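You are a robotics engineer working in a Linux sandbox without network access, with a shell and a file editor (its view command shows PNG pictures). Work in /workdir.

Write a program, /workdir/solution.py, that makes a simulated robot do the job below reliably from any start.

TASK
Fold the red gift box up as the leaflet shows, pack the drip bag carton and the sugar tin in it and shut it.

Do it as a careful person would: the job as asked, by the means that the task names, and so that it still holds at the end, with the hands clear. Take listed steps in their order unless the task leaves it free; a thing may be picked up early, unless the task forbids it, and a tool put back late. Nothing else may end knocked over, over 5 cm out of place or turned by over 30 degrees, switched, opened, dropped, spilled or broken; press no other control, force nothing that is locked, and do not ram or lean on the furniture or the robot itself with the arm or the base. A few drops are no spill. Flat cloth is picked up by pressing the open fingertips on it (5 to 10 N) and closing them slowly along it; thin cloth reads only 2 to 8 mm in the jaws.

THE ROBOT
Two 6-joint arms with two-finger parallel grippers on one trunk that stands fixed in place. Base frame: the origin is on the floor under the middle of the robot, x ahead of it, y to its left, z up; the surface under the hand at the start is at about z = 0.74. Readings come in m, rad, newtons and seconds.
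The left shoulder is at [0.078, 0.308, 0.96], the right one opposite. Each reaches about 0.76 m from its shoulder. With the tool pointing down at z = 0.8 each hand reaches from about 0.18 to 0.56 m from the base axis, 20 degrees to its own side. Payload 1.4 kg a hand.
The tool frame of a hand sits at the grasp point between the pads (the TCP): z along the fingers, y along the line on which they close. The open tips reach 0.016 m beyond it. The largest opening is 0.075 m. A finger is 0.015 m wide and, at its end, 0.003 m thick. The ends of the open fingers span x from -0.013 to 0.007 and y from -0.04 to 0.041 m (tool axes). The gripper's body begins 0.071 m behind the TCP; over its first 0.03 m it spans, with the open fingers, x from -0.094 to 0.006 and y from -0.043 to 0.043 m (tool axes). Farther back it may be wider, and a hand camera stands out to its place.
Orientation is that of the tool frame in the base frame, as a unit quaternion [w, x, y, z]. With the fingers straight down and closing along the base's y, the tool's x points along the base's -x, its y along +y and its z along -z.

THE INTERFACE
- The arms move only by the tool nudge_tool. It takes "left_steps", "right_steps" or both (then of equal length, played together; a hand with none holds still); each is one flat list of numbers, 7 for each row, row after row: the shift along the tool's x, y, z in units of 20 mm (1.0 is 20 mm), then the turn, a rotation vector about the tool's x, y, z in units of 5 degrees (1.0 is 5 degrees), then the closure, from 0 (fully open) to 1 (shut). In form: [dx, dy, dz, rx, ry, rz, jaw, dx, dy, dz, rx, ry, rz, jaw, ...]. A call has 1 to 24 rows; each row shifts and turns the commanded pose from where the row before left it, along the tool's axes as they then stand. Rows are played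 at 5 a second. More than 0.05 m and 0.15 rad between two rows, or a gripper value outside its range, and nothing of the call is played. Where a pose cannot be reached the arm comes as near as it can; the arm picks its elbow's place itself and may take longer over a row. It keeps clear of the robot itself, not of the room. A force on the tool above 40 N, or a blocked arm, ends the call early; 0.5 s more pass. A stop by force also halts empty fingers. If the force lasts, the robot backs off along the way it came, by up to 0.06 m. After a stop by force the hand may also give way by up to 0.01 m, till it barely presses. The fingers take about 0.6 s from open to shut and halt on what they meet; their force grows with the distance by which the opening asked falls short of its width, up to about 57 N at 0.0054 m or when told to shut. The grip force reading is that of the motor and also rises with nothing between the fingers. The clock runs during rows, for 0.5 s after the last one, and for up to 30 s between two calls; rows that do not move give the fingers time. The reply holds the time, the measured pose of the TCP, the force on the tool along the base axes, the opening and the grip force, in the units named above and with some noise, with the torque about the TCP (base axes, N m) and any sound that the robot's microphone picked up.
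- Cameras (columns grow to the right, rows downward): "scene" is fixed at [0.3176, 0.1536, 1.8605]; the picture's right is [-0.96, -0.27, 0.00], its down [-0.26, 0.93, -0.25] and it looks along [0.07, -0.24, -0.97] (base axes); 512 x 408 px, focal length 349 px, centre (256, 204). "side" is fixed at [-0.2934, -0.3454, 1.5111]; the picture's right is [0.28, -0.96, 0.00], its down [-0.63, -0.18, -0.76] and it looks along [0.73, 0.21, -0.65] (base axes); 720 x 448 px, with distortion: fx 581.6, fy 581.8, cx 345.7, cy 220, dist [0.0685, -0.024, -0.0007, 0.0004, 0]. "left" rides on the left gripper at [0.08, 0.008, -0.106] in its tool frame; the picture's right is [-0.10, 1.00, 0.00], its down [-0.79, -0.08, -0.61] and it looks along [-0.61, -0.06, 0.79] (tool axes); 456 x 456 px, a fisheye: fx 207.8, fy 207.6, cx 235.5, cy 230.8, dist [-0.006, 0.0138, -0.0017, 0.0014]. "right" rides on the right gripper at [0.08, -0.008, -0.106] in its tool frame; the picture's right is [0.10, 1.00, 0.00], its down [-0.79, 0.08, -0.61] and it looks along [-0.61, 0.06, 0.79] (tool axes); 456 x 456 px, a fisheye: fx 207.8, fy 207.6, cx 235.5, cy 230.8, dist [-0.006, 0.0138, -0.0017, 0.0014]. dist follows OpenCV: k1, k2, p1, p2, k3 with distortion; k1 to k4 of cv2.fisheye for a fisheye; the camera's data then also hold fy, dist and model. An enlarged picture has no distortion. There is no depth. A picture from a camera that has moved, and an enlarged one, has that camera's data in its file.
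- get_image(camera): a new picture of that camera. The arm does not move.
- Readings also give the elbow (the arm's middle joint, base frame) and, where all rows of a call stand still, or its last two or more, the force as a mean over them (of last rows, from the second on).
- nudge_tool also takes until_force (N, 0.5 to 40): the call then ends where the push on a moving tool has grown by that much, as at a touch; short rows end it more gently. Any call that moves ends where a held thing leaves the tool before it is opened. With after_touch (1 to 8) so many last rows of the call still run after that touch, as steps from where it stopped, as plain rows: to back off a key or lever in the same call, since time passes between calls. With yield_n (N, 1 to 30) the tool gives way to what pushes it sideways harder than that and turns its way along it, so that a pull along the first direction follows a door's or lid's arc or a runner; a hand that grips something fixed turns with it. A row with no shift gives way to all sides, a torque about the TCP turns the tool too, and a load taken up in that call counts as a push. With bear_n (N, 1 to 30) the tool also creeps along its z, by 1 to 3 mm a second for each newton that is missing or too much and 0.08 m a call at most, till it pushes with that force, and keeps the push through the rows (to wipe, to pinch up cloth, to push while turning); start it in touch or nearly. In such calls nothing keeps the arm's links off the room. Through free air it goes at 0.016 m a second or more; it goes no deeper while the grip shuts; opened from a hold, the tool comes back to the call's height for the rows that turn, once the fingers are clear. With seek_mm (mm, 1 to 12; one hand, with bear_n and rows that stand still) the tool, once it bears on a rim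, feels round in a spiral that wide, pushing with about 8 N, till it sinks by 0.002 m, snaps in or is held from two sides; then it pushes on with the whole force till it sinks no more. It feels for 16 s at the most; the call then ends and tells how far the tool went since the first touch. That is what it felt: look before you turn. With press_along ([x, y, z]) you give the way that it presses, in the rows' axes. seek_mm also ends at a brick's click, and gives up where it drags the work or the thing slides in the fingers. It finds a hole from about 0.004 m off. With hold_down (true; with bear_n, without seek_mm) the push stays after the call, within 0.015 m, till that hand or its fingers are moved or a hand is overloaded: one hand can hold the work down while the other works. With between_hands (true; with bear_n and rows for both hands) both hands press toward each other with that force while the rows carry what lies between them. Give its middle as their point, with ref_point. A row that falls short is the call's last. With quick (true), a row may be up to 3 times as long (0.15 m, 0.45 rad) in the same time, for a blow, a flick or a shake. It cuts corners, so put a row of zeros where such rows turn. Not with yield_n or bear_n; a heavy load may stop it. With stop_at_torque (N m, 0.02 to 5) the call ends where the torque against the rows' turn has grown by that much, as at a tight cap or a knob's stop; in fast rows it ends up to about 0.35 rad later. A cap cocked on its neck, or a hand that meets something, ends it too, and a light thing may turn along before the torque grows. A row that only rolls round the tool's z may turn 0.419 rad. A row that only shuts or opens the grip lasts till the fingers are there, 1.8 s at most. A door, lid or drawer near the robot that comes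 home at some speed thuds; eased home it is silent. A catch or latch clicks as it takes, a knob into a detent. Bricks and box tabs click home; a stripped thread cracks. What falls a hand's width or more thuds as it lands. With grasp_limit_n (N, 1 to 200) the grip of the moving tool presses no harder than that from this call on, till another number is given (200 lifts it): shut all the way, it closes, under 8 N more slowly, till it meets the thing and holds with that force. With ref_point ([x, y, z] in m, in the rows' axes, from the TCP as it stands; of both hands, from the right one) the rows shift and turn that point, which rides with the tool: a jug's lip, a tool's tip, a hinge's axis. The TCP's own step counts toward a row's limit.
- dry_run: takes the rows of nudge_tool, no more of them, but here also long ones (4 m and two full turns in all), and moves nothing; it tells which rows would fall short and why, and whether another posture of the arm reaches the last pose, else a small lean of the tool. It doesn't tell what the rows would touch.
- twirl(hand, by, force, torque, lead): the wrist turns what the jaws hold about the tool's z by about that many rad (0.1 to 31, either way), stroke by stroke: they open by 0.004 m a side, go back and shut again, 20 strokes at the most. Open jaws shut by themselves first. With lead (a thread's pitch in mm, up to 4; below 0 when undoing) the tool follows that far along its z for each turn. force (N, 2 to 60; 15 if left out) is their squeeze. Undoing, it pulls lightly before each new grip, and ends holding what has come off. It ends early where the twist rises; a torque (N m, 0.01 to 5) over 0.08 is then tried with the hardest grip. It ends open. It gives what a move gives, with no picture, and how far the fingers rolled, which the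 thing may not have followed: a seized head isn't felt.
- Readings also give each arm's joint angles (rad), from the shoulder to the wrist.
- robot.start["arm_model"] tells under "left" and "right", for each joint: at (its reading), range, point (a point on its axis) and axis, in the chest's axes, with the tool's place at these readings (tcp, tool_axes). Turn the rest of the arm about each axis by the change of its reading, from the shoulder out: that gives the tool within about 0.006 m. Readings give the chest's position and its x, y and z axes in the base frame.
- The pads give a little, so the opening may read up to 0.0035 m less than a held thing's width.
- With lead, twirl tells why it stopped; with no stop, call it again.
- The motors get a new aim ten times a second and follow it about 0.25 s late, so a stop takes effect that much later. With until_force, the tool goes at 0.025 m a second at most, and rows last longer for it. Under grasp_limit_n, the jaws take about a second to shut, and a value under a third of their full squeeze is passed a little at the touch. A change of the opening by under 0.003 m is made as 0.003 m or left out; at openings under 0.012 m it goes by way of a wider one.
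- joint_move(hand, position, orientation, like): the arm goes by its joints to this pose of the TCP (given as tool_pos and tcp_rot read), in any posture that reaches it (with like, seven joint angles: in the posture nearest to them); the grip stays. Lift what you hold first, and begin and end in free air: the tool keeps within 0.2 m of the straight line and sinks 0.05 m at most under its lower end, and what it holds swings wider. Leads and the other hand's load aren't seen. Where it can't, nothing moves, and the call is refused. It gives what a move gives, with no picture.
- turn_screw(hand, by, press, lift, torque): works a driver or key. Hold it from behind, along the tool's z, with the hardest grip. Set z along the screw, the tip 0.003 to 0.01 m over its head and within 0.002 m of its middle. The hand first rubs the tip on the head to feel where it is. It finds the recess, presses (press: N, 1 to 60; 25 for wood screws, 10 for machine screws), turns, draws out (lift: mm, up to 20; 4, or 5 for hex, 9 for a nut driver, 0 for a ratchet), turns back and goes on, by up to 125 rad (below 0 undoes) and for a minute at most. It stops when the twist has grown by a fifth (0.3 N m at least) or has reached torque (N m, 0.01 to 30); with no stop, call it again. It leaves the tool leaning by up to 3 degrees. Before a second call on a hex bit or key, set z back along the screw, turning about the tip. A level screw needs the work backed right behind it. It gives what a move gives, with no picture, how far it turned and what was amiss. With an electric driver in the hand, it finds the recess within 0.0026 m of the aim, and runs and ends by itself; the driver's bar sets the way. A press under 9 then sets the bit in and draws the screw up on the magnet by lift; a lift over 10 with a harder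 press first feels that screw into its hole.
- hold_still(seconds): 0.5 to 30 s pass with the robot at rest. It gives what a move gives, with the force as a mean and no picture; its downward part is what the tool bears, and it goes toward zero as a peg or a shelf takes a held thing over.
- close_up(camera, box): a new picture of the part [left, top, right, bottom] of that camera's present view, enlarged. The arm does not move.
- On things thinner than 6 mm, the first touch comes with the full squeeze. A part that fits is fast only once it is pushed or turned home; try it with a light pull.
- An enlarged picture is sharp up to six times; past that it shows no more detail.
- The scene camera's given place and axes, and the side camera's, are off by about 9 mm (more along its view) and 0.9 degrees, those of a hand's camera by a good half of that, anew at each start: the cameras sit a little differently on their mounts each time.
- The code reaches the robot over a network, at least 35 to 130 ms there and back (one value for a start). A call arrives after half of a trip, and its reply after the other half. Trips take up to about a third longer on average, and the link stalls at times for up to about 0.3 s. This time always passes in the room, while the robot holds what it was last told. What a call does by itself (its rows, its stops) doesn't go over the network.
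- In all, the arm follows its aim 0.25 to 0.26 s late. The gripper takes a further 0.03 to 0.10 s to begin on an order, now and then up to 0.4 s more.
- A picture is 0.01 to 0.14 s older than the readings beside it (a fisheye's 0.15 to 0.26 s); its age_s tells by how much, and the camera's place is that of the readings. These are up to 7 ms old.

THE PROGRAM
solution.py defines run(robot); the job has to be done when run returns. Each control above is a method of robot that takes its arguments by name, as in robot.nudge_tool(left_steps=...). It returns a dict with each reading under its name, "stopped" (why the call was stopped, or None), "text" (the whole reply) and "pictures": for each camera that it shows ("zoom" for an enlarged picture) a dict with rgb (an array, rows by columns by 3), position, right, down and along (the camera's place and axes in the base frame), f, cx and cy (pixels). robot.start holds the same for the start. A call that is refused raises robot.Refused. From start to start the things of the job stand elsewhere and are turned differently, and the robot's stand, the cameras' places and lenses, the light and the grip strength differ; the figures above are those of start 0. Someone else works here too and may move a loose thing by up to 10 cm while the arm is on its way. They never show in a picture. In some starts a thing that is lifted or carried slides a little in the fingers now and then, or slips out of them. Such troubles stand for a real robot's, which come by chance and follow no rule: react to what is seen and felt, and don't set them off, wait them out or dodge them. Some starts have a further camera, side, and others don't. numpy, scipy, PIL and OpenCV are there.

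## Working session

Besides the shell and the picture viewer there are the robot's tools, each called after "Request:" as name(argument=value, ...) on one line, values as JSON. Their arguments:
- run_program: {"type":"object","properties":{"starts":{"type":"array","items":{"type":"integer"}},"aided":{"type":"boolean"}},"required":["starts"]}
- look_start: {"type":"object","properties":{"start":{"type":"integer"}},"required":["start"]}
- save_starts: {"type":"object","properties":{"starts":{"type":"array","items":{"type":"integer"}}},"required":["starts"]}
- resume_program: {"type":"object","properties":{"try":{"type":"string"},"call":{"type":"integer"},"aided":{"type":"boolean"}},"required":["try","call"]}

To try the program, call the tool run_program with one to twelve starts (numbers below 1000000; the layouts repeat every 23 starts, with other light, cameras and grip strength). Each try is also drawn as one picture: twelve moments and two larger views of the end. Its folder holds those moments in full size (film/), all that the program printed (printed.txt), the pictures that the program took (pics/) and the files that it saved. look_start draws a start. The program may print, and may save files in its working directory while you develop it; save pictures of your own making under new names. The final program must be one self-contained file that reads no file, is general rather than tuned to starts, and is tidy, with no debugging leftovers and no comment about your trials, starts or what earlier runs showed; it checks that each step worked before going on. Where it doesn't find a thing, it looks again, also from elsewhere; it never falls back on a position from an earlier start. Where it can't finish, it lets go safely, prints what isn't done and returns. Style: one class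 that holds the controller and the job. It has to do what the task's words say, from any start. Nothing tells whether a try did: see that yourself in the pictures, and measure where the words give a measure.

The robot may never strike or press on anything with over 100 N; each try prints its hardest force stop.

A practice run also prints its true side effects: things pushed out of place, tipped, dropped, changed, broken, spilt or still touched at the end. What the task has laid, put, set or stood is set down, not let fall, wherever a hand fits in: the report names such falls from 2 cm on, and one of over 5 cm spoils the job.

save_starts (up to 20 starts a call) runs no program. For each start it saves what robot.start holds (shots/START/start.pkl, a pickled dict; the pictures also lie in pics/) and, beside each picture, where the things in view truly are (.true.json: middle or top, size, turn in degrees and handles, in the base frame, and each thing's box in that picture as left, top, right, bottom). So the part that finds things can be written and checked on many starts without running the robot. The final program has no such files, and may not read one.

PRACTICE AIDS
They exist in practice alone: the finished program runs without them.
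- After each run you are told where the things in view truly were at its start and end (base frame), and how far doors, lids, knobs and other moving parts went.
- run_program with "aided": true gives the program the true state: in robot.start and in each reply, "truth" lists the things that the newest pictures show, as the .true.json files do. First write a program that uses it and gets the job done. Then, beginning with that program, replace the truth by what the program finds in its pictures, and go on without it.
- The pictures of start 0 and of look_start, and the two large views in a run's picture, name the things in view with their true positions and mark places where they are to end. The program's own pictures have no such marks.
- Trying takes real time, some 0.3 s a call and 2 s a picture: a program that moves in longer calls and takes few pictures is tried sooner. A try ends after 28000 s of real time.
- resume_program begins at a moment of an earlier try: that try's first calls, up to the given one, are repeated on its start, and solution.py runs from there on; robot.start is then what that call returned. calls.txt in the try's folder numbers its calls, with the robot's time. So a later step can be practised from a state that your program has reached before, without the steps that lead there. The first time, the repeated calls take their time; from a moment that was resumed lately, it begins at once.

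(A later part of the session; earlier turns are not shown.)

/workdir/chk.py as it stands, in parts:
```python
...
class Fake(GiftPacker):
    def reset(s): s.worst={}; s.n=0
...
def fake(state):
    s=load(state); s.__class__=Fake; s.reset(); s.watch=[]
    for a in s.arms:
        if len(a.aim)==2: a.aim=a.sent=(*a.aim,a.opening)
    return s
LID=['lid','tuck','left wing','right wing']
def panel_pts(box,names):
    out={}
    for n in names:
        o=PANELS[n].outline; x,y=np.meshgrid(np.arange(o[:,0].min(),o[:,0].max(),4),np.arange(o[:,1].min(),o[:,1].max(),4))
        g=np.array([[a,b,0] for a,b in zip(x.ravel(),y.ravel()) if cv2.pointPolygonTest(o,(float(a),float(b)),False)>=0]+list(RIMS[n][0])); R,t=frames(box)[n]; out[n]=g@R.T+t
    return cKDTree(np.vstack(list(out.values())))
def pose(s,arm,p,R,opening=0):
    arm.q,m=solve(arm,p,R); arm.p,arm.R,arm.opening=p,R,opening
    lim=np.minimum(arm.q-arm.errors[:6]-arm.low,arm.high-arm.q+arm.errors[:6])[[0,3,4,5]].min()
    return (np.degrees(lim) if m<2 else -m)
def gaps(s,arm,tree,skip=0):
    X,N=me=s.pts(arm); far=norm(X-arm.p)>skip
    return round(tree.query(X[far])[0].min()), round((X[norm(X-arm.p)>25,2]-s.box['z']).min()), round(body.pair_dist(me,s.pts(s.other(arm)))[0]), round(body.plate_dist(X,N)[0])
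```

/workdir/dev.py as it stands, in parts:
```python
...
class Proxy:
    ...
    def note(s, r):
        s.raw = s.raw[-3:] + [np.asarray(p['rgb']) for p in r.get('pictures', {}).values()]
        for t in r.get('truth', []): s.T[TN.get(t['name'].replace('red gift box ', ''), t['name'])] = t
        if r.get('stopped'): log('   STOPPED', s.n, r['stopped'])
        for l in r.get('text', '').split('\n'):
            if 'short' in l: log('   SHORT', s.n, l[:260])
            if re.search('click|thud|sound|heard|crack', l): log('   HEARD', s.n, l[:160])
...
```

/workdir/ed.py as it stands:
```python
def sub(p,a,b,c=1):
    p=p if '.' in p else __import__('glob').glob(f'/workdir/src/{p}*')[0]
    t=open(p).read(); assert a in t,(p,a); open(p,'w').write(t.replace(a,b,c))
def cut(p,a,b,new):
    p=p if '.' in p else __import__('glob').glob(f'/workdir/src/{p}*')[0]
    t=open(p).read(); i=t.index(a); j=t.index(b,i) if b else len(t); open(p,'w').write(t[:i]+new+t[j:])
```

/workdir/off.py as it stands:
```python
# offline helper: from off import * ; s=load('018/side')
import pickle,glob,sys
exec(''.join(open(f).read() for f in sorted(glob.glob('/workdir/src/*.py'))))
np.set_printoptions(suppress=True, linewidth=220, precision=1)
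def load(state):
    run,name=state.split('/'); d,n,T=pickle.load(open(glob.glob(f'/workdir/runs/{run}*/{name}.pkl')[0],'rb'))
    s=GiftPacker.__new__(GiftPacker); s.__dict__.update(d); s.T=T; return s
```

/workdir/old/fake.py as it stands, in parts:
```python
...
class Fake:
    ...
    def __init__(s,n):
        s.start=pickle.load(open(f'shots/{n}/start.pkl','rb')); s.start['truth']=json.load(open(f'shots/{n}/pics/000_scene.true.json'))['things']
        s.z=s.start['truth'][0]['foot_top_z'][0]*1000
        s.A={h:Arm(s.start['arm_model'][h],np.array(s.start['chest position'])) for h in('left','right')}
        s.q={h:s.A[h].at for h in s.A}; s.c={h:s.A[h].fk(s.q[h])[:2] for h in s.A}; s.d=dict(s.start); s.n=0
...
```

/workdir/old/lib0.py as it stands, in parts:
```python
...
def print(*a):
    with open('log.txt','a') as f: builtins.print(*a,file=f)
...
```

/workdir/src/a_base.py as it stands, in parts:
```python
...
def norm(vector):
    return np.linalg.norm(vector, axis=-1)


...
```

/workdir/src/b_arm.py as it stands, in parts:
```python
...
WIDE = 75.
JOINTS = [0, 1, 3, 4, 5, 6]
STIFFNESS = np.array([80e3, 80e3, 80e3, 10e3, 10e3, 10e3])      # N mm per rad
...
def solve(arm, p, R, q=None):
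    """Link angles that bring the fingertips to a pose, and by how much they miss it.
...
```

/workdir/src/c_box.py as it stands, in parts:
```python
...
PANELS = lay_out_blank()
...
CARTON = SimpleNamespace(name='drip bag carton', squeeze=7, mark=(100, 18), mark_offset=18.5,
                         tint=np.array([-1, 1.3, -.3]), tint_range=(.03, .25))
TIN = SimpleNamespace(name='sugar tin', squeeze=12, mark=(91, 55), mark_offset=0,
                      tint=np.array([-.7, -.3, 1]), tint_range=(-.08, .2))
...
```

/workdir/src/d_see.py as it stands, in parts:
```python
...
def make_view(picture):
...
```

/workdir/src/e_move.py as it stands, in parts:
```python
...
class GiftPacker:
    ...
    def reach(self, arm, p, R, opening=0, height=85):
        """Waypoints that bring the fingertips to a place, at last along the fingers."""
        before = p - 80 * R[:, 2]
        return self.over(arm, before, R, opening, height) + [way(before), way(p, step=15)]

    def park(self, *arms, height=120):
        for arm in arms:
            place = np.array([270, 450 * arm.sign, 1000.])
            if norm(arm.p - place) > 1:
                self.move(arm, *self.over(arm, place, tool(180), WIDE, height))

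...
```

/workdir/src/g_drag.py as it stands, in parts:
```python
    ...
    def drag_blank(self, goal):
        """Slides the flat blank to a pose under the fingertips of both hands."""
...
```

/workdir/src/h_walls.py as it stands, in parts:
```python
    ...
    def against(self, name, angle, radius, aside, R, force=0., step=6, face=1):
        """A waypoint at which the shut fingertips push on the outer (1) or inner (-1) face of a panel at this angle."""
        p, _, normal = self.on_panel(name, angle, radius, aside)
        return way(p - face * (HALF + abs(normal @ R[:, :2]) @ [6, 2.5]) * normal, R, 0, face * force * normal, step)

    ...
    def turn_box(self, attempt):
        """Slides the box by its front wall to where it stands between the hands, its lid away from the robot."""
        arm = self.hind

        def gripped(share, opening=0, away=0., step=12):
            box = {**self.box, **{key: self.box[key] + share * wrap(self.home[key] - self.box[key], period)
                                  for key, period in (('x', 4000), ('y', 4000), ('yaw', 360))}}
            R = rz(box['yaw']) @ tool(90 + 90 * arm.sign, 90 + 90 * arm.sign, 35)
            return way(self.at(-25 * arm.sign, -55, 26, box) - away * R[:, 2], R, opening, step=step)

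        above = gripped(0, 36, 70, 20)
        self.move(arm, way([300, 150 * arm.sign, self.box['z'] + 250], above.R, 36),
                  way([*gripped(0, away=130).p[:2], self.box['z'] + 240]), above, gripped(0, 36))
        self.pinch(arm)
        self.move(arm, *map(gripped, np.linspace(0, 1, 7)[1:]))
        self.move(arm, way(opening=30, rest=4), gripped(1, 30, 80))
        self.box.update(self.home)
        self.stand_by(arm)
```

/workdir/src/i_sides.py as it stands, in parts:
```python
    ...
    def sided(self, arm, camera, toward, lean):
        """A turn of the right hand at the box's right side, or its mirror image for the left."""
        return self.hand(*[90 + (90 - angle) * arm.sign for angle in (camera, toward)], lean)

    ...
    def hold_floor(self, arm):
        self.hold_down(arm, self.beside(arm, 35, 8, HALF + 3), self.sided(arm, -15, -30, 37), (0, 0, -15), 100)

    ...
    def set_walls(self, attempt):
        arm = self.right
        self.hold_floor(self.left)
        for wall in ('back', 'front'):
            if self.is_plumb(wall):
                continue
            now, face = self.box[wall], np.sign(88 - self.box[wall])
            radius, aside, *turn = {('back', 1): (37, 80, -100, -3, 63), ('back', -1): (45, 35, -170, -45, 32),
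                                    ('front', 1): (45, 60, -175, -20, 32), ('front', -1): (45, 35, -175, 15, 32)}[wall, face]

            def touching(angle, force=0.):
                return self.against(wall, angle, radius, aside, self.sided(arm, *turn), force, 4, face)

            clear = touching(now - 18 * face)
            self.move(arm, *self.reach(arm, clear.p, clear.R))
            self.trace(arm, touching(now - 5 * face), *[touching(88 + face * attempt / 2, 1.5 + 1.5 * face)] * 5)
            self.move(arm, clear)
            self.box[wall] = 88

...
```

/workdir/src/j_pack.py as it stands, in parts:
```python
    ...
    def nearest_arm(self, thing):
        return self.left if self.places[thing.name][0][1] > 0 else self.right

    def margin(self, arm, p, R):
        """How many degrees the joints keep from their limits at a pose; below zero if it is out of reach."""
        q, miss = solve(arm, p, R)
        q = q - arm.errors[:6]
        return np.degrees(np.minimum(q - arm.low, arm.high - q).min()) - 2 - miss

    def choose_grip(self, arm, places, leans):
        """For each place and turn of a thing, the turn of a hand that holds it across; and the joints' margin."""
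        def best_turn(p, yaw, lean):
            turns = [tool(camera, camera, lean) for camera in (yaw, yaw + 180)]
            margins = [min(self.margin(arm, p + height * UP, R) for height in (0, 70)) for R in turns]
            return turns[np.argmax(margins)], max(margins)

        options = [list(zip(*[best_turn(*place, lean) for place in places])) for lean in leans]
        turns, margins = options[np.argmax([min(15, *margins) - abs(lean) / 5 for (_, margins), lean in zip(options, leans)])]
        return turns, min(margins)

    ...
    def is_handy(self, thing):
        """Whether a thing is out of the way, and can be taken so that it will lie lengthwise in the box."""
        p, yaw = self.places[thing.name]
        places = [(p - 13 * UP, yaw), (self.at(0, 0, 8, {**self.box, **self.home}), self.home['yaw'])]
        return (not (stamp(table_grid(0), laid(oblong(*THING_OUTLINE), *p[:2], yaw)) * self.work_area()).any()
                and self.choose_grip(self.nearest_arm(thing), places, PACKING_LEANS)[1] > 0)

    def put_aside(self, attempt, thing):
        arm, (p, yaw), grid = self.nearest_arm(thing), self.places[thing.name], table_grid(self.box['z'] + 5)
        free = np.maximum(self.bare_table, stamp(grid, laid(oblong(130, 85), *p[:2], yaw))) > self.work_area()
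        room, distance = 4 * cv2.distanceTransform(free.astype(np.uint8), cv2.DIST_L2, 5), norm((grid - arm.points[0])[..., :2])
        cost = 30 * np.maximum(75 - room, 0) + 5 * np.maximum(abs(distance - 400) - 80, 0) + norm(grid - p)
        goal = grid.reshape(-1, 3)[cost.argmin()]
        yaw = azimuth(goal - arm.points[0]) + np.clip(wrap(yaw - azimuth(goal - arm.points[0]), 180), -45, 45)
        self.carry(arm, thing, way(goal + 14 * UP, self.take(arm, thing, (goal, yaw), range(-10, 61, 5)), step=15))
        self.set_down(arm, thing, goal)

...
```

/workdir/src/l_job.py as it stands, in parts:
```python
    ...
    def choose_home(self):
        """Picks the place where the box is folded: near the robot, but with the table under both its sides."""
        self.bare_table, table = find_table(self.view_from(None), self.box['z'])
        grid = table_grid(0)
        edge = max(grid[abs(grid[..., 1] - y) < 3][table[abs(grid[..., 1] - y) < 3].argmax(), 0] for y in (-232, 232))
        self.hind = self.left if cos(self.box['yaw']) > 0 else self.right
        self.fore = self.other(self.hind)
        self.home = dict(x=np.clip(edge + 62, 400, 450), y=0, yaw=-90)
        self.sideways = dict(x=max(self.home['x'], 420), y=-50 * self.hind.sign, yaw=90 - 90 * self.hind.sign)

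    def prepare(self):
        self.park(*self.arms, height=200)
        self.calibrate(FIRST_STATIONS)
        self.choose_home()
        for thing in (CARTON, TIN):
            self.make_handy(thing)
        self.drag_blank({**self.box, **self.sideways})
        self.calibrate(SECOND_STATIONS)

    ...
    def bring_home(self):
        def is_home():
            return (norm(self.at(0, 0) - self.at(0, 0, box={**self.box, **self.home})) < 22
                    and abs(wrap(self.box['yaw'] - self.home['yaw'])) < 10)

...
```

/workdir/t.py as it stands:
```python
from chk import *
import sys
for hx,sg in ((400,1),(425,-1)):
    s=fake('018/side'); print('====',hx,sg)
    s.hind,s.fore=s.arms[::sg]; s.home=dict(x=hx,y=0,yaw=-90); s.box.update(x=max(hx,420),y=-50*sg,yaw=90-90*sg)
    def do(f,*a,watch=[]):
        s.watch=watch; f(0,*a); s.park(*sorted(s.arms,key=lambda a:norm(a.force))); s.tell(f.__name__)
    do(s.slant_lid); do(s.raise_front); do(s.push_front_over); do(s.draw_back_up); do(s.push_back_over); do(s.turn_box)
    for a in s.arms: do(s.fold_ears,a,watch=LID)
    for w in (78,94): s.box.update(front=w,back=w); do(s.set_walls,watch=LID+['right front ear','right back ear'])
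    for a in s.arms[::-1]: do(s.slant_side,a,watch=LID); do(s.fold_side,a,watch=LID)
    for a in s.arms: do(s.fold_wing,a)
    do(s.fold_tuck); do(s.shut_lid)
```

Request:
run_program(starts=[25,28,37], aided=true)

```text
start 25: the program ran to its end; ended at 73 s after 49 calls; force stops 0; side effects: none; picture: runs/067_start25/film.png
truly, at the start (base frame, m): red gift box middle [0.315, 0.004, 0.743], turned -73.0 degrees; drip bag carton middle [0.353, 0.331, 0.75], turned -40.0 degrees; red gift box inside top [0.318, 0.005, 0.744], turned -73.0 degrees; sugar tin middle [0.501, -0.225, 0.75], turned -54.0 degrees; red gift box right outer wall middle [0.351, -0.113, 0.743], turned to -0.0 degrees (shut 90.0, open 0.0); red gift box left outer wall middle [0.278, 0.121, 0.743], turned to -0.0 degrees (shut 90.0, open 0.0); red gift box left wall top middle [0.268, 0.153, 0.743], turned to 0.0 degrees (shut 90.0, open 0.0); red gift box left back ear middle [0.359, 0.137, 0.743], turned to 0.0 degrees (shut 90.0, open 0.0); red gift box right wall top middle [0.361, -0.145, 0.743], turned to 0.0 degrees (shut 90.0, open 0.0); red gift box right front ear middle [0.27, -0.129, 0.743], turned to -0.0 degrees (shut 90.0, open 0.0); red gift box left inner wall middle [0.258, 0.183, 0.743], turned to 0.0 degrees (shut 90.0, open 0.0); red gift box right inner wall middle [0.371, -0.176, 0.743], turned to 0.0 degrees (shut 90.0, open 0.0); red gift box right back ear middle [0.427, -0.08, 0.743], turned to 0.0 degrees (shut 90.0, open 0.0); red gift box front wall middle [0.235, -0.021, 0.743], turned to 0.0 degrees (shut 90.0, open 0.0); red gift box left front ear middle [0.202, 0.088, 0.743], turned to -0.0 degrees (shut 90.0, open 0.0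); red gift box back wall middle [0.394, 0.029, 0.743], turned to -0.0 degrees (shut 90.0, open 0.0)
truly, at the end (base frame, m): red gift box middle [0.315, 0.004, 0.743], turned -73.0 degrees; drip bag carton middle [0.353, 0.331, 0.75], turned -40.0 degrees; red gift box inside top [0.318, 0.005, 0.744], turned -73.0 degrees; sugar tin middle [0.501, -0.225, 0.75], turned -54.0 degrees; red gift box left inner wall middle [0.258, 0.183, 0.743], turned to 0.0 degrees (shut 90.0, open 0.0); red gift box right inner wall middle [0.371, -0.176, 0.743], turned to 0.0 degrees (shut 90.0, open 0.0); red gift box left wall top middle [0.268, 0.153, 0.743], turned to 0.0 degrees (shut 90.0, open 0.0); red gift box right wall top middle [0.361, -0.145, 0.743], turned to 0.0 degrees (shut 90.0, open 0.0); red gift box right front ear middle [0.27, -0.129, 0.743], turned to -0.0 degrees (shut 90.0, open 0.0); red gift box left back ear middle [0.359, 0.137, 0.743], turned to 0.0 degrees (shut 90.0, open 0.0); red gift box left outer wall middle [0.278, 0.121, 0.743], turned to -0.0 degrees (shut 90.0, open 0.0); red gift box right outer wall middle [0.351, -0.113, 0.743], turned to -0.0 degrees (shut 90.0, open 0.0); red gift box left lid wing middle [0.442, 0.152, 0.743], turned to 0.0 degrees (shut 90.0, open 0.0)
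truly, parts that move: red gift box right outer wall turns from 90 (shut) to 0 (open) degrees: -0 at the start, -0 to -0 on the way, -0 at the end; red gift box left outer wall turns from 90 (shut) to 0 (open) degrees: -0 at the start, -0 to -0 on the way, -0 at the end; red gift box left wall top turns from 90 (shut) to 0 (open) degrees: 0 at the start, 0 to 0 on the way, 0 at the end; red gift box left back ear turns from 90 (shut) to 0 (open) degrees: 0 at the start, 0 to 0 on the way, 0 at the end; red gift box right wall top turns from 90 (shut) to 0 (open) degrees: 0 at the start, 0 to 0 on the way, 0 at the end; red gift box right front ear turns from 90 (shut) to 0 (open) degrees: -0 at the start, -0 to -0 on the way, -0 at the end; red gift box left inner wall turns from 90 (shut) to 0 (open) degrees: 0 at the start, 0 to 0 on the way, 0 at the end; red gift box right inner wall turns from 90 (shut) to 0 (open) degrees: 0 at the start, 0 to 0 on the way, 0 at the end

start 28: the program ran to its end; ended at 67 s after 48 calls; force stops 0; side effects: none; picture: runs/067_start28/film.png
truly, at the start (base frame, m): red gift box middle [0.436, -0.041, 0.734], turned -61.0 degrees; drip bag carton middle [0.412, 0.249, 0.742], turned -156.0 degrees; red gift box inside top [0.44, -0.039, 0.736], turned -61.0 degrees; sugar tin middle [0.654, -0.212, 0.742], turned 38.0 degrees; red gift box front wall middle [0.364, -0.081, 0.734], turned to 0.0 degrees (shut 90.0, open 0.0); red gift box right front ear middle [0.42, -0.18, 0.734], turned to -0.0 degrees (shut 90.0, open 0.0); red gift box left front ear middle [0.31, 0.019, 0.734], turned to -0.0 degrees (shut 90.0, open 0.0); red gift box right outer wall middle [0.496, -0.148, 0.734],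 turned to -0.0 degrees (shut 90.0, open 0.0); red gift box right wall top middle [0.512, -0.177, 0.734], turned to 0.0 degrees (shut 90.0, open 0.0); red gift box left outer wall middle [0.377, 0.067, 0.734], turned to -0.0 degrees (shut 90.0, open 0.0); red gift box right inner wall middle [0.528, -0.205, 0.734], turned to 0.0 degrees (shut 90.0, open 0.0); red gift box left wall top middle [0.361, 0.096, 0.734], turned to 0.0 degrees (shut 90.0, open 0.0); red gift box back wall middle [0.51, 0.0, 0.734], turned to -0.0 degrees (shut 90.0, open 0.0); red gift box right back ear middle [0.563, -0.1, 0.734], turned to 0.0 degrees (shut 90.0, open 0.0); red gift box left inner wall middle [0.345, 0.124, 0.734], turned to 0.0 degrees (shut 90.0, open 0.0); red gift box left back ear middle [0.453, 0.099, 0.734], turned to 0.0 degrees (shut 90.0, open 0.0)
truly, at the end (base frame, m): red gift box middle [0.436, -0.041, 0.734], turned -61.0 degrees; drip bag carton middle [0.412, 0.249, 0.742], turned -156.0 degrees; red gift box inside top [0.44, -0.039, 0.736], turned -61.0 degrees; sugar tin middle [0.654, -0.212, 0.742], turned 38.0 degrees; red gift box right front ear middle [0.42, -0.18, 0.734], turned to -0.0 degrees (shut 90.0, open 0.0); red gift box left inner wall middle [0.345, 0.124, 0.734], turned to 0.0 degrees (shut 90.0, open 0.0)
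truly, parts that move: red gift box front wall turns from 90 (shut) to 0 (open) degrees: 0 at the start, 0 to 0 on the way, 0 at the end; red gift box right front ear turns from 90 (shut) to 0 (open) degrees: -0 at the start, -0 to -0 on the way, -0 at the end; red gift box left front ear turns from 90 (shut) to 0 (open) degrees: -0 at the start, -0 to -0 on the way, -0 at the end; red gift box right outer wall turns from 90 (shut) to 0 (open) degrees: -0 at the start, -0 to -0 on the way, -0 at the end; red gift box right wall top turns from 90 (shut) to 0 (open) degrees: 0 at the start, 0 to 0 on the way, 0 at the end; red gift box left outer wall turns from 90 (shut) to 0 (open) degrees: -0 at the start, -0 to -0 on the way, -0 at the end; red gift box right inner wall turns from 90 (shut) to 0 (open) degrees: 0 at the start, 0 to 0 on the way, 0 at the end; red gift box left wall top turns from 90 (shut) to 0 (open) degrees: 0 at the start, 0 to 0 on the way, 0 at the end

start 37: the program ran to its end; ended at 70 s after 49 calls; force stops 0; side effects: none; picture: runs/067_start37/film.png
truly, at the start (base frame, m): red gift box middle [0.492, -0.134, 0.744], turned -117.0 degrees; drip bag carton middle [0.565, 0.169, 0.752], turned 153.0 degrees; red gift box inside top [0.495, -0.136, 0.746], turned -117.0 degrees; sugar tin middle [0.391, -0.475, 0.752], turned -38.0 degrees; red gift box right front ear middle [0.367, -0.198, 0.744], turned to -0.0 degrees (shut 90.0, open 0.0); red gift box right inner wall middle [0.406, -0.302, 0.744], turned to 0.0 degrees (shut 90.0, open 0.0); red gift box right wall top middle [0.42, -0.273, 0.744], turned to 0.0 degrees (shut 90.0, open 0.0); red gift box right outer wall middle [0.435, -0.244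, 0.744], turned to -0.0 degrees (shut 90.0, open 0.0); red gift box front wall middle [0.417, -0.096, 0.744], turned to 0.0 degrees (shut 90.0, open 0.0); red gift box right back ear middle [0.513, -0.273, 0.744], turned to 0.0 degrees (shut 90.0, open 0.0); red gift box back wall middle [0.566, -0.173, 0.744], turned to -0.0 degrees (shut 90.0, open 0.0); red gift box right lid wing middle [0.592, -0.302, 0.744], turned to 0.0 degrees (shut 90.0, open 0.0); red gift box left front ear middle [0.47, 0.004, 0.744], turned to -0.0 degrees (shut 90.0, open 0.0); red gift box left outer wall middle [0.548, -0.025, 0.744], turned to -0.0 degrees (shut 90.0, open 0.0); red gift box lid middle [0.639, -0.21, 0.744], turned to -0.0 degrees (shut 90.0, open 0.0); red gift box left back ear middle [0.617, -0.071, 0.744], turned to 0.0 degrees (shut 90.0, open 0.0)
truly, at the end (base frame, m): red gift box middle [0.492, -0.134, 0.744], turned -117.0 degrees; drip bag carton middle [0.565, 0.169, 0.752], turned 153.0 degrees; red gift box inside top [0.495, -0.136, 0.746], turned -117.0 degrees; sugar tin middle [0.391, -0.475, 0.752], turned -38.0 degrees; red gift box right inner wall middle [0.406, -0.302, 0.744], turned to 0.0 degrees (shut 90.0, open 0.0); red gift box right wall top middle [0.42, -0.273, 0.744], turned to 0.0 degrees (shut 90.0, open 0.0); red gift box right outer wall middle [0.435, -0.244, 0.744], turned to -0.0 degrees (shut 90.0, open 0.0); red gift box right front ear middle [0.367, -0.198, 0.744], turned to -0.0 degrees (shut 90.0, open 0.0); red gift box right back ear middle [0.513, -0.273, 0.744], turned to 0.0 degrees (shut 90.0, open 0.0); red gift box right lid wing middle [0.592, -0.302, 0.744], turned to 0.0 degrees (shut 90.0, open 0.0)
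truly, parts that move: red gift box right front ear turns from 90 (shut) to 0 (open) degrees: -0 at the start, -0 to -0 on the way, -0 at the end; red gift box right inner wall turns from 90 (shut) to 0 (open) degrees: 0 at the start, 0 to 0 on the way, 0 at the end; red gift box right wall top turns from 90 (shut) to 0 (open) degrees: 0 at the start, 0 to 0 on the way, 0 at the end; red gift box right outer wall turns from 90 (shut) to 0 (open) degrees: -0 at the start, -0 to -0 on the way, -0 at the end; red gift box front wall turns from 90 (shut) to 0 (open) degrees: 0 at the start, 0 to 0 on the way, 0 at the end; red gift box right back ear turns from 90 (shut) to 0 (open) degrees: 0 at the start, 0 to 0 on the way, 0 at the end; red gift box back wall turns from 90 (shut) to 0 (open) degrees: -0 at the start, -0 to -0 on the way, -0 at the end; red gift box right lid wing turns from 90 (shut) to 0 (open) degrees: 0 at the start, 0 to 0 on the way, 0 at the end
```

```bash
cd /workdir; for d in runs/067*; do echo $d; tail -5 $d/log.txt | cut -c1-200; stat -c '%w %y' $d/log.txt | cut -c12-19,48-55; done
```

```text
runs/067_start25
  File "solution.py", line 1220, in work_area
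  File "solution.py", line 821, in on_the_way
  File "solution.py", line 693, in at
KeyError: 'z'

06:24:1006:24:14
runs/067_start28
  File "solution.py", line 1220, in work_area
  File "solution.py", line 821, in on_the_way
  File "solution.py", line 693, in at
KeyError: 'z'

06:24:0606:24:11
runs/067_start37
  File "solution.py", line 1220, in work_area
  File "solution.py", line 821, in on_the_way
  File "solution.py", line 693, in at
KeyError: 'z'

06:24:0806:24:12
```

```bash
cd /workdir && python - <<'E'
from ed import *
sub('i_',"(45, 35, -170, -45, 32)","(45, 55, -20, -50, 30)")
sub('i_',"(45, 35, -175, 15, 32)","(45, 30, -175, 15, 32)")
sub('l_',"y=0, yaw=-90)","y=0, z=self.box['z'], yaw=-90)")
sub('l_',"self.sideways = dict(x=","self.sideways = dict(self.home, x=")
sub('l_',"self.drag_blank({**self.box, **self.sideways})","self.drag_blank(self.sideways)")
sub('l_',"box={**self.box, **self.home}","box=self.home")
sub('j_',"{**self.box, **self.home}","self.home")
sub('h_',"self.box.update(self.home)","self.box.update(self.home, z=self.box['z'])")
E
./mk - < main.tmp; python t.py | grep set_w | cut -c1-250; cat > t2.py <<'E'
from chk import *
s=fake('018/side'); s.hind,s.fore=s.arms; s.home=dict(x=400,y=0,z=s.box['z'],yaw=-90); s.sideways=dict(s.home,x=420,y=-50,yaw=0)
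s.spot=lambda *a:True
for n in range(23):
    import json
    st=pickle.load(open(f'shots/{n}/start.pkl','rb')); v=make_view(st['pictures']['scene']); T={}
    for f in glob.glob(f'shots/{n}/pics/*.true.json'):
        j=json.load(open(f)); T.update({t['name']:t for t in (j if isinstance(j,list) else j.get('things',j))})
    b=T['red gift box']; s.box.update(x=b['centre'][0]*1000,y=b['centre'][1]*1000,yaw=b['yaw']); s.view_from=lambda a:v; s.choose_home(); o=f"{n} {s.hind.name[0]} {s.home['x']:.0f}"
    s.places={t.name:(np.array(T[t.name]['centre'])*1000+[0,0,9],T[t.name]['yaw']) for t in (CARTON,TIN)}
    for t in (CARTON,TIN):
        if not s.is_handy(t):
            a=s.nearest_arm(t); s.put_aside(0,t); o+=f' {t.name[0]}{s.places[t.name][0][:2].astype(int)}>{a.p[:2].astype(int)}'; s.park(a); o+=str(s.worst or ''); s.reset()
    print(o[:230])
E
python t2.py
```

```text
set_walls | r hits right back ear -7 f0+1[80, 63, 37]; r hits right front ear -5 f0+1[60, -60, 45]
set_walls | r hands 2 plate/plate[55, 31, 39]; r hits lid -15 f0-1[55, 50, 45]; r hits right front ear 1 f1-1[30, -32, 40]
set_walls | r hits right back ear -7 f0+1[80, 63, 37]; r hits right front ear -5 f0+1[60, -60, 45]
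set_walls | r hands 2 plate/plate[55, 31, 39]; r hits lid -15 f0-1[55, 50, 45]; r hits right front ear 1 f1-1[30, -32, 40]Traceback (most recent call last):
  File "/workdir/t2.py", line 13, in <module>
    a=s.nearest_arm(t); s.put_aside(0,t); o+=f' {t.name[0]}{s.places[t.name][0][:2].astype(int)}>{a.p[:2].astype(int)}'; s.park(a); o+=str(s.worst or ''); s.reset()
                        ~~~~~~~~~~~^^^^^
  File "<string>", line 1238, in put_aside
  File "<string>", line 1201, in take
  File "<string>", line 1208, in carry
off.Setback: the drip bag carton is not in the fingers
```

```bash
cd /workdir && cat > t3.py <<'E'
from chk import *
s=fake('018/side'); s.box.update(x=400,y=0,yaw=-90,front=88,back=88,lid=-22); s.box.update({k:90 for k in PANELS if 'ear' in k})
s.hold_floor(s.left); R=s.right
tree=panel_pts(s.box,LID+['right front ear','right back ear','front','back'])
for wall,face,r,asides in (('back',-1,50,(35,50)),('front',-1,50,(25,35,50)),('front',1,48,(50,70)),('back',1,37,(80,))):
    res=[]
    for aside in asides:
      for cam in (-175,-150,-120,-90,-60):
        for tow in (-70,-50,-30,-3,15,30):
          for lean in ((55,63) if r==37 else (25,35)):
            T=s.sided(R,cam,tow,lean); w=s.against(wall,88,r,aside,T,0,4,face); m=pose(s,R,w.p,T)
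            if m<8: continue
            g=gaps(s,R,tree,14); res.append((min(g[0],g[2]/5,g[3]/5),aside,cam,tow,lean,int(m),g))
    print(wall,face,sorted(res)[::-1][:3])
E
python t3.py; sed -i 's/^s.spot=.*/s.spot=lambda *a:True; s.gap=lambda a:55/' t2.py; python t2.py
```

```text
back -1 [(3, 50, -60, -70, 35, 78, (3, 67, 23, 126)), (3, 50, -90, -70, 35, 80, (3, 66, 27, 113)), (3, 50, -120, -70, 35, 57, (3, 66, 34, 114))]
front -1 [(6, 50, -150, 30, 25, 34, (6, 57, 53, 152)), (6, 35, -150, 30, 25, 32, (6, 57, 38, 152)), (5.6, 25, -150, 30, 25, 30, (6, 57, 28, 152))]
front 1 [(2.8, 70, -60, -70, 35, 73, (3, 64, 33, 14)), (2.8, 50, -60, -70, 35, 72, (3, 64, 18, 14)), (2, 70, -60, -50, 35, 80, (2, 64, 48, 25))]
back 1 [(4, 80, -120, 15, 63, 24, (4, -10, 80, 229)), (4, 80, -175, 30, 55, 8, (4, 2, 80, 255)), (3, 80, -90, 15, 63, 22, (3, 18, 80, 218))]
0 r 414 d[609 228]>[536 356]
1 l 400 d[507 315]>[540 356]
2 l 400 d[353 331]>[268 420] s[ 501 -225]>[ 500 -356]
3 r 400 d[504 302]>[504 356] s[ 289 -351]>[ 248 -472]{'r plate': (0, 'cam[362, 332, 19]')}
4 l 400 d[375 367]>[272 672] s[ 500 -230]>[ 516 -360]
5 l 422 d[412 249]>[512 452] s[ 654 -212]>[ 540 -356]
6 l 414 d[443 302]>[456 456]
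7 r 450 d[461 220]>[460 356]
8 l 406 d[408 232]>[440 456]
9 l 400 s[ 476 -268]>[ 476 -356]
10 r 438 d[296 278]>[616 432] s[ 333 -326]>[ 344 -452]
11 l 400 d[363 360]>[364 456] s[ 417 -281]>[ 392 -384]Traceback (most recent call last):
  File "/workdir/t2.py", line 13, in <module>
    a=s.nearest_arm(t); s.put_aside(0,t); o+=f' {t.name[0]}{s.places[t.name][0][:2].astype(int)}>{a.p[:2].astype(int)}'; s.park(a); o+=str(s.worst or ''); s.reset()
                        ~~~~~~~~~~~^^^^^
  File "<string>", line 1238, in put_aside
  File "<string>", line 1192, in take
  File "<string>", line 1189, in grip
off.Setback: the drip bag carton is out of reach
```

```bash
cd /workdir && grep -n -A6 "def plate_dist" body.py; grep -h -A12 '"leaflet"' shots/2/pics/000_scene.true.json | tr -d ' \n' | grep -o '"name":"leaflet".\{0,200\}' | cut -c1-220; python - <<'E'
from ed import *
cut('i_',"            radius, aside, *turn = {","            def touching",'''            radius, aside, *turn = {('back', 1): (37, 80, -95, 8, 63), ('back', -1): (50, 45, -120, -70, 35),
                                    ('front', 1): (48, 65, -75, -50, 35), ('front', -1): (50, 45, -150, 30, 25)}[wall, face]

''')
cut('j_','    def margin(','    def choose_grip','''    def margin(self, arm, p, R):
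        """How many degrees the joints keep from their limits at a pose; below zero if it is out of reach."""
        q, miss = solve(arm, p, R)
        q = q - arm.errors[:6]
        room = min((p + R @ point)[0] - radius for point, radius in HAND_BULK) - MOUNT_FRONT
        return min(np.degrees(np.minimum(q - arm.low, arm.high - q).min()) - 2 - miss, room / 2)

''')
sub('b_','JOINTS =','HAND_BULK = [((95, 0, -132), 30), ((0, 0, -190), 50)]            # balls around the camera and the wrist\nMOUNT_FRONT = 170                                                # x of the plate that bears the arms\nJOINTS =')
sub('j_',"cost = 30 * np.maximum(75 - room, 0) + 5 * np.maximum(abs(distance - 400) - 80, 0) + norm(grid - p)","cost = 30 * np.maximum(75 - room, 0) + np.maximum(abs(distance - 400) - 70, 0) ** 2 / 8 + norm(grid - p)")
E
sed -i 's/a=s.nearest_arm(t); s.put_aside(0,t); o/a=s.nearest_arm(t)\n            try: s.put_aside(0,t)\n            except Setback as e: o+=" FAIL"\n            o/' t2.py; python t2.py
```

```text
45:def plate_dist(X,N):
46-    m=N!='upper'; d=np.linalg.norm(np.maximum(np.maximum([-60,-400,850]-X[m],X[m]-[170,400,893]),0),axis=1); i=d.argmin(); return d[i],N[m][i]
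47-def pair_dist(a,b):
48-    d,j=cKDTree(a[0]).query(b[0][::3],distance_upper_bound=80); i=d.argmin()
49-    return (d[i],a[1][j[i]],b[1][::3][i]) if np.isfinite(d[i]) else (80,'','')
0 r 414 d[609 228]>[528 356]
1 l 400 d[507 315]>[540 356]
2 l 400 d[353 331]>[284 424] s[ 501 -225]>[ 500 -356]
3 r 400 d[504 302]>[504 356] s[ 289 -351]>[ 252 -476]{'r plate': (0, 'cam[370, 341, 19]')}
4 l 400 d[375 367]>[272 672] s[ 500 -230]>[ 516 -360]
5 l 422 d[412 249]>[508 456] s[ 654 -212]>[ 540 -356]
6 l 414 d[443 302]>[456 456]
7 r 450 d[461 220]>[460 356]
8 l 406 d[408 232]>[440 456]
9 l 400 s[ 476 -268]>[ 476 -356]
10 r 438 d[296 278]>[600 424] s[ 333 -326]>[ 352 -452]
11 l 400 d[363 360]>[364 456] s[ 417 -281]>[ 392 -384]
12 l 450 d[406 241]>[372 292]
13 r 400 d[416 281]>[408 316] s[ 420 -396]>[ 420 -456]
14 r 450 d[565 169]>[532 344]
15 r 400 s[ 406 -397]>[ 348 -516]
16 l 400 d[386 417]>[456 456] s[ 488 -264]>[ 488 -356]
17 r 450 d[445 295]>[444 320] s[ 560 -330]>[ 532 -452]
18 l 400 d[378 374]>[436 588] s[ 557 -220]>[ 528 -356]
19 r 446 d[622 164]>[528 356]
20 r 400 d[358 250]>[384 356] s[ 383 -338]>[ 384 -456]
21 r 400 d[478 310]>[504 356] s[ 367 -343]>[ 420 -456]
22 l 400 s[ 518 -292]>[ 508 -436]
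```

```bash
cd /workdir && python - <<'E'
from ed import *
sub('j_',"cost = 30 * np.maximum(75 - room, 0) + np.maximum(abs(distance - 400) - 70, 0) ** 2 / 8 + norm(grid - p)","strain = np.maximum(abs(distance - 400) - 70, 350 - grid[..., 0]).clip(0)\n        cost = 30 * (75 - room).clip(0) + strain ** 2 / 8 + norm(grid - p)")
sub('j_','range(-10, 61, 5)','range(-20, 61, 5)')
E
./mk - < main.tmp; python t2.py | grep -E "FAIL|\{"
```

```text
(no output)
```

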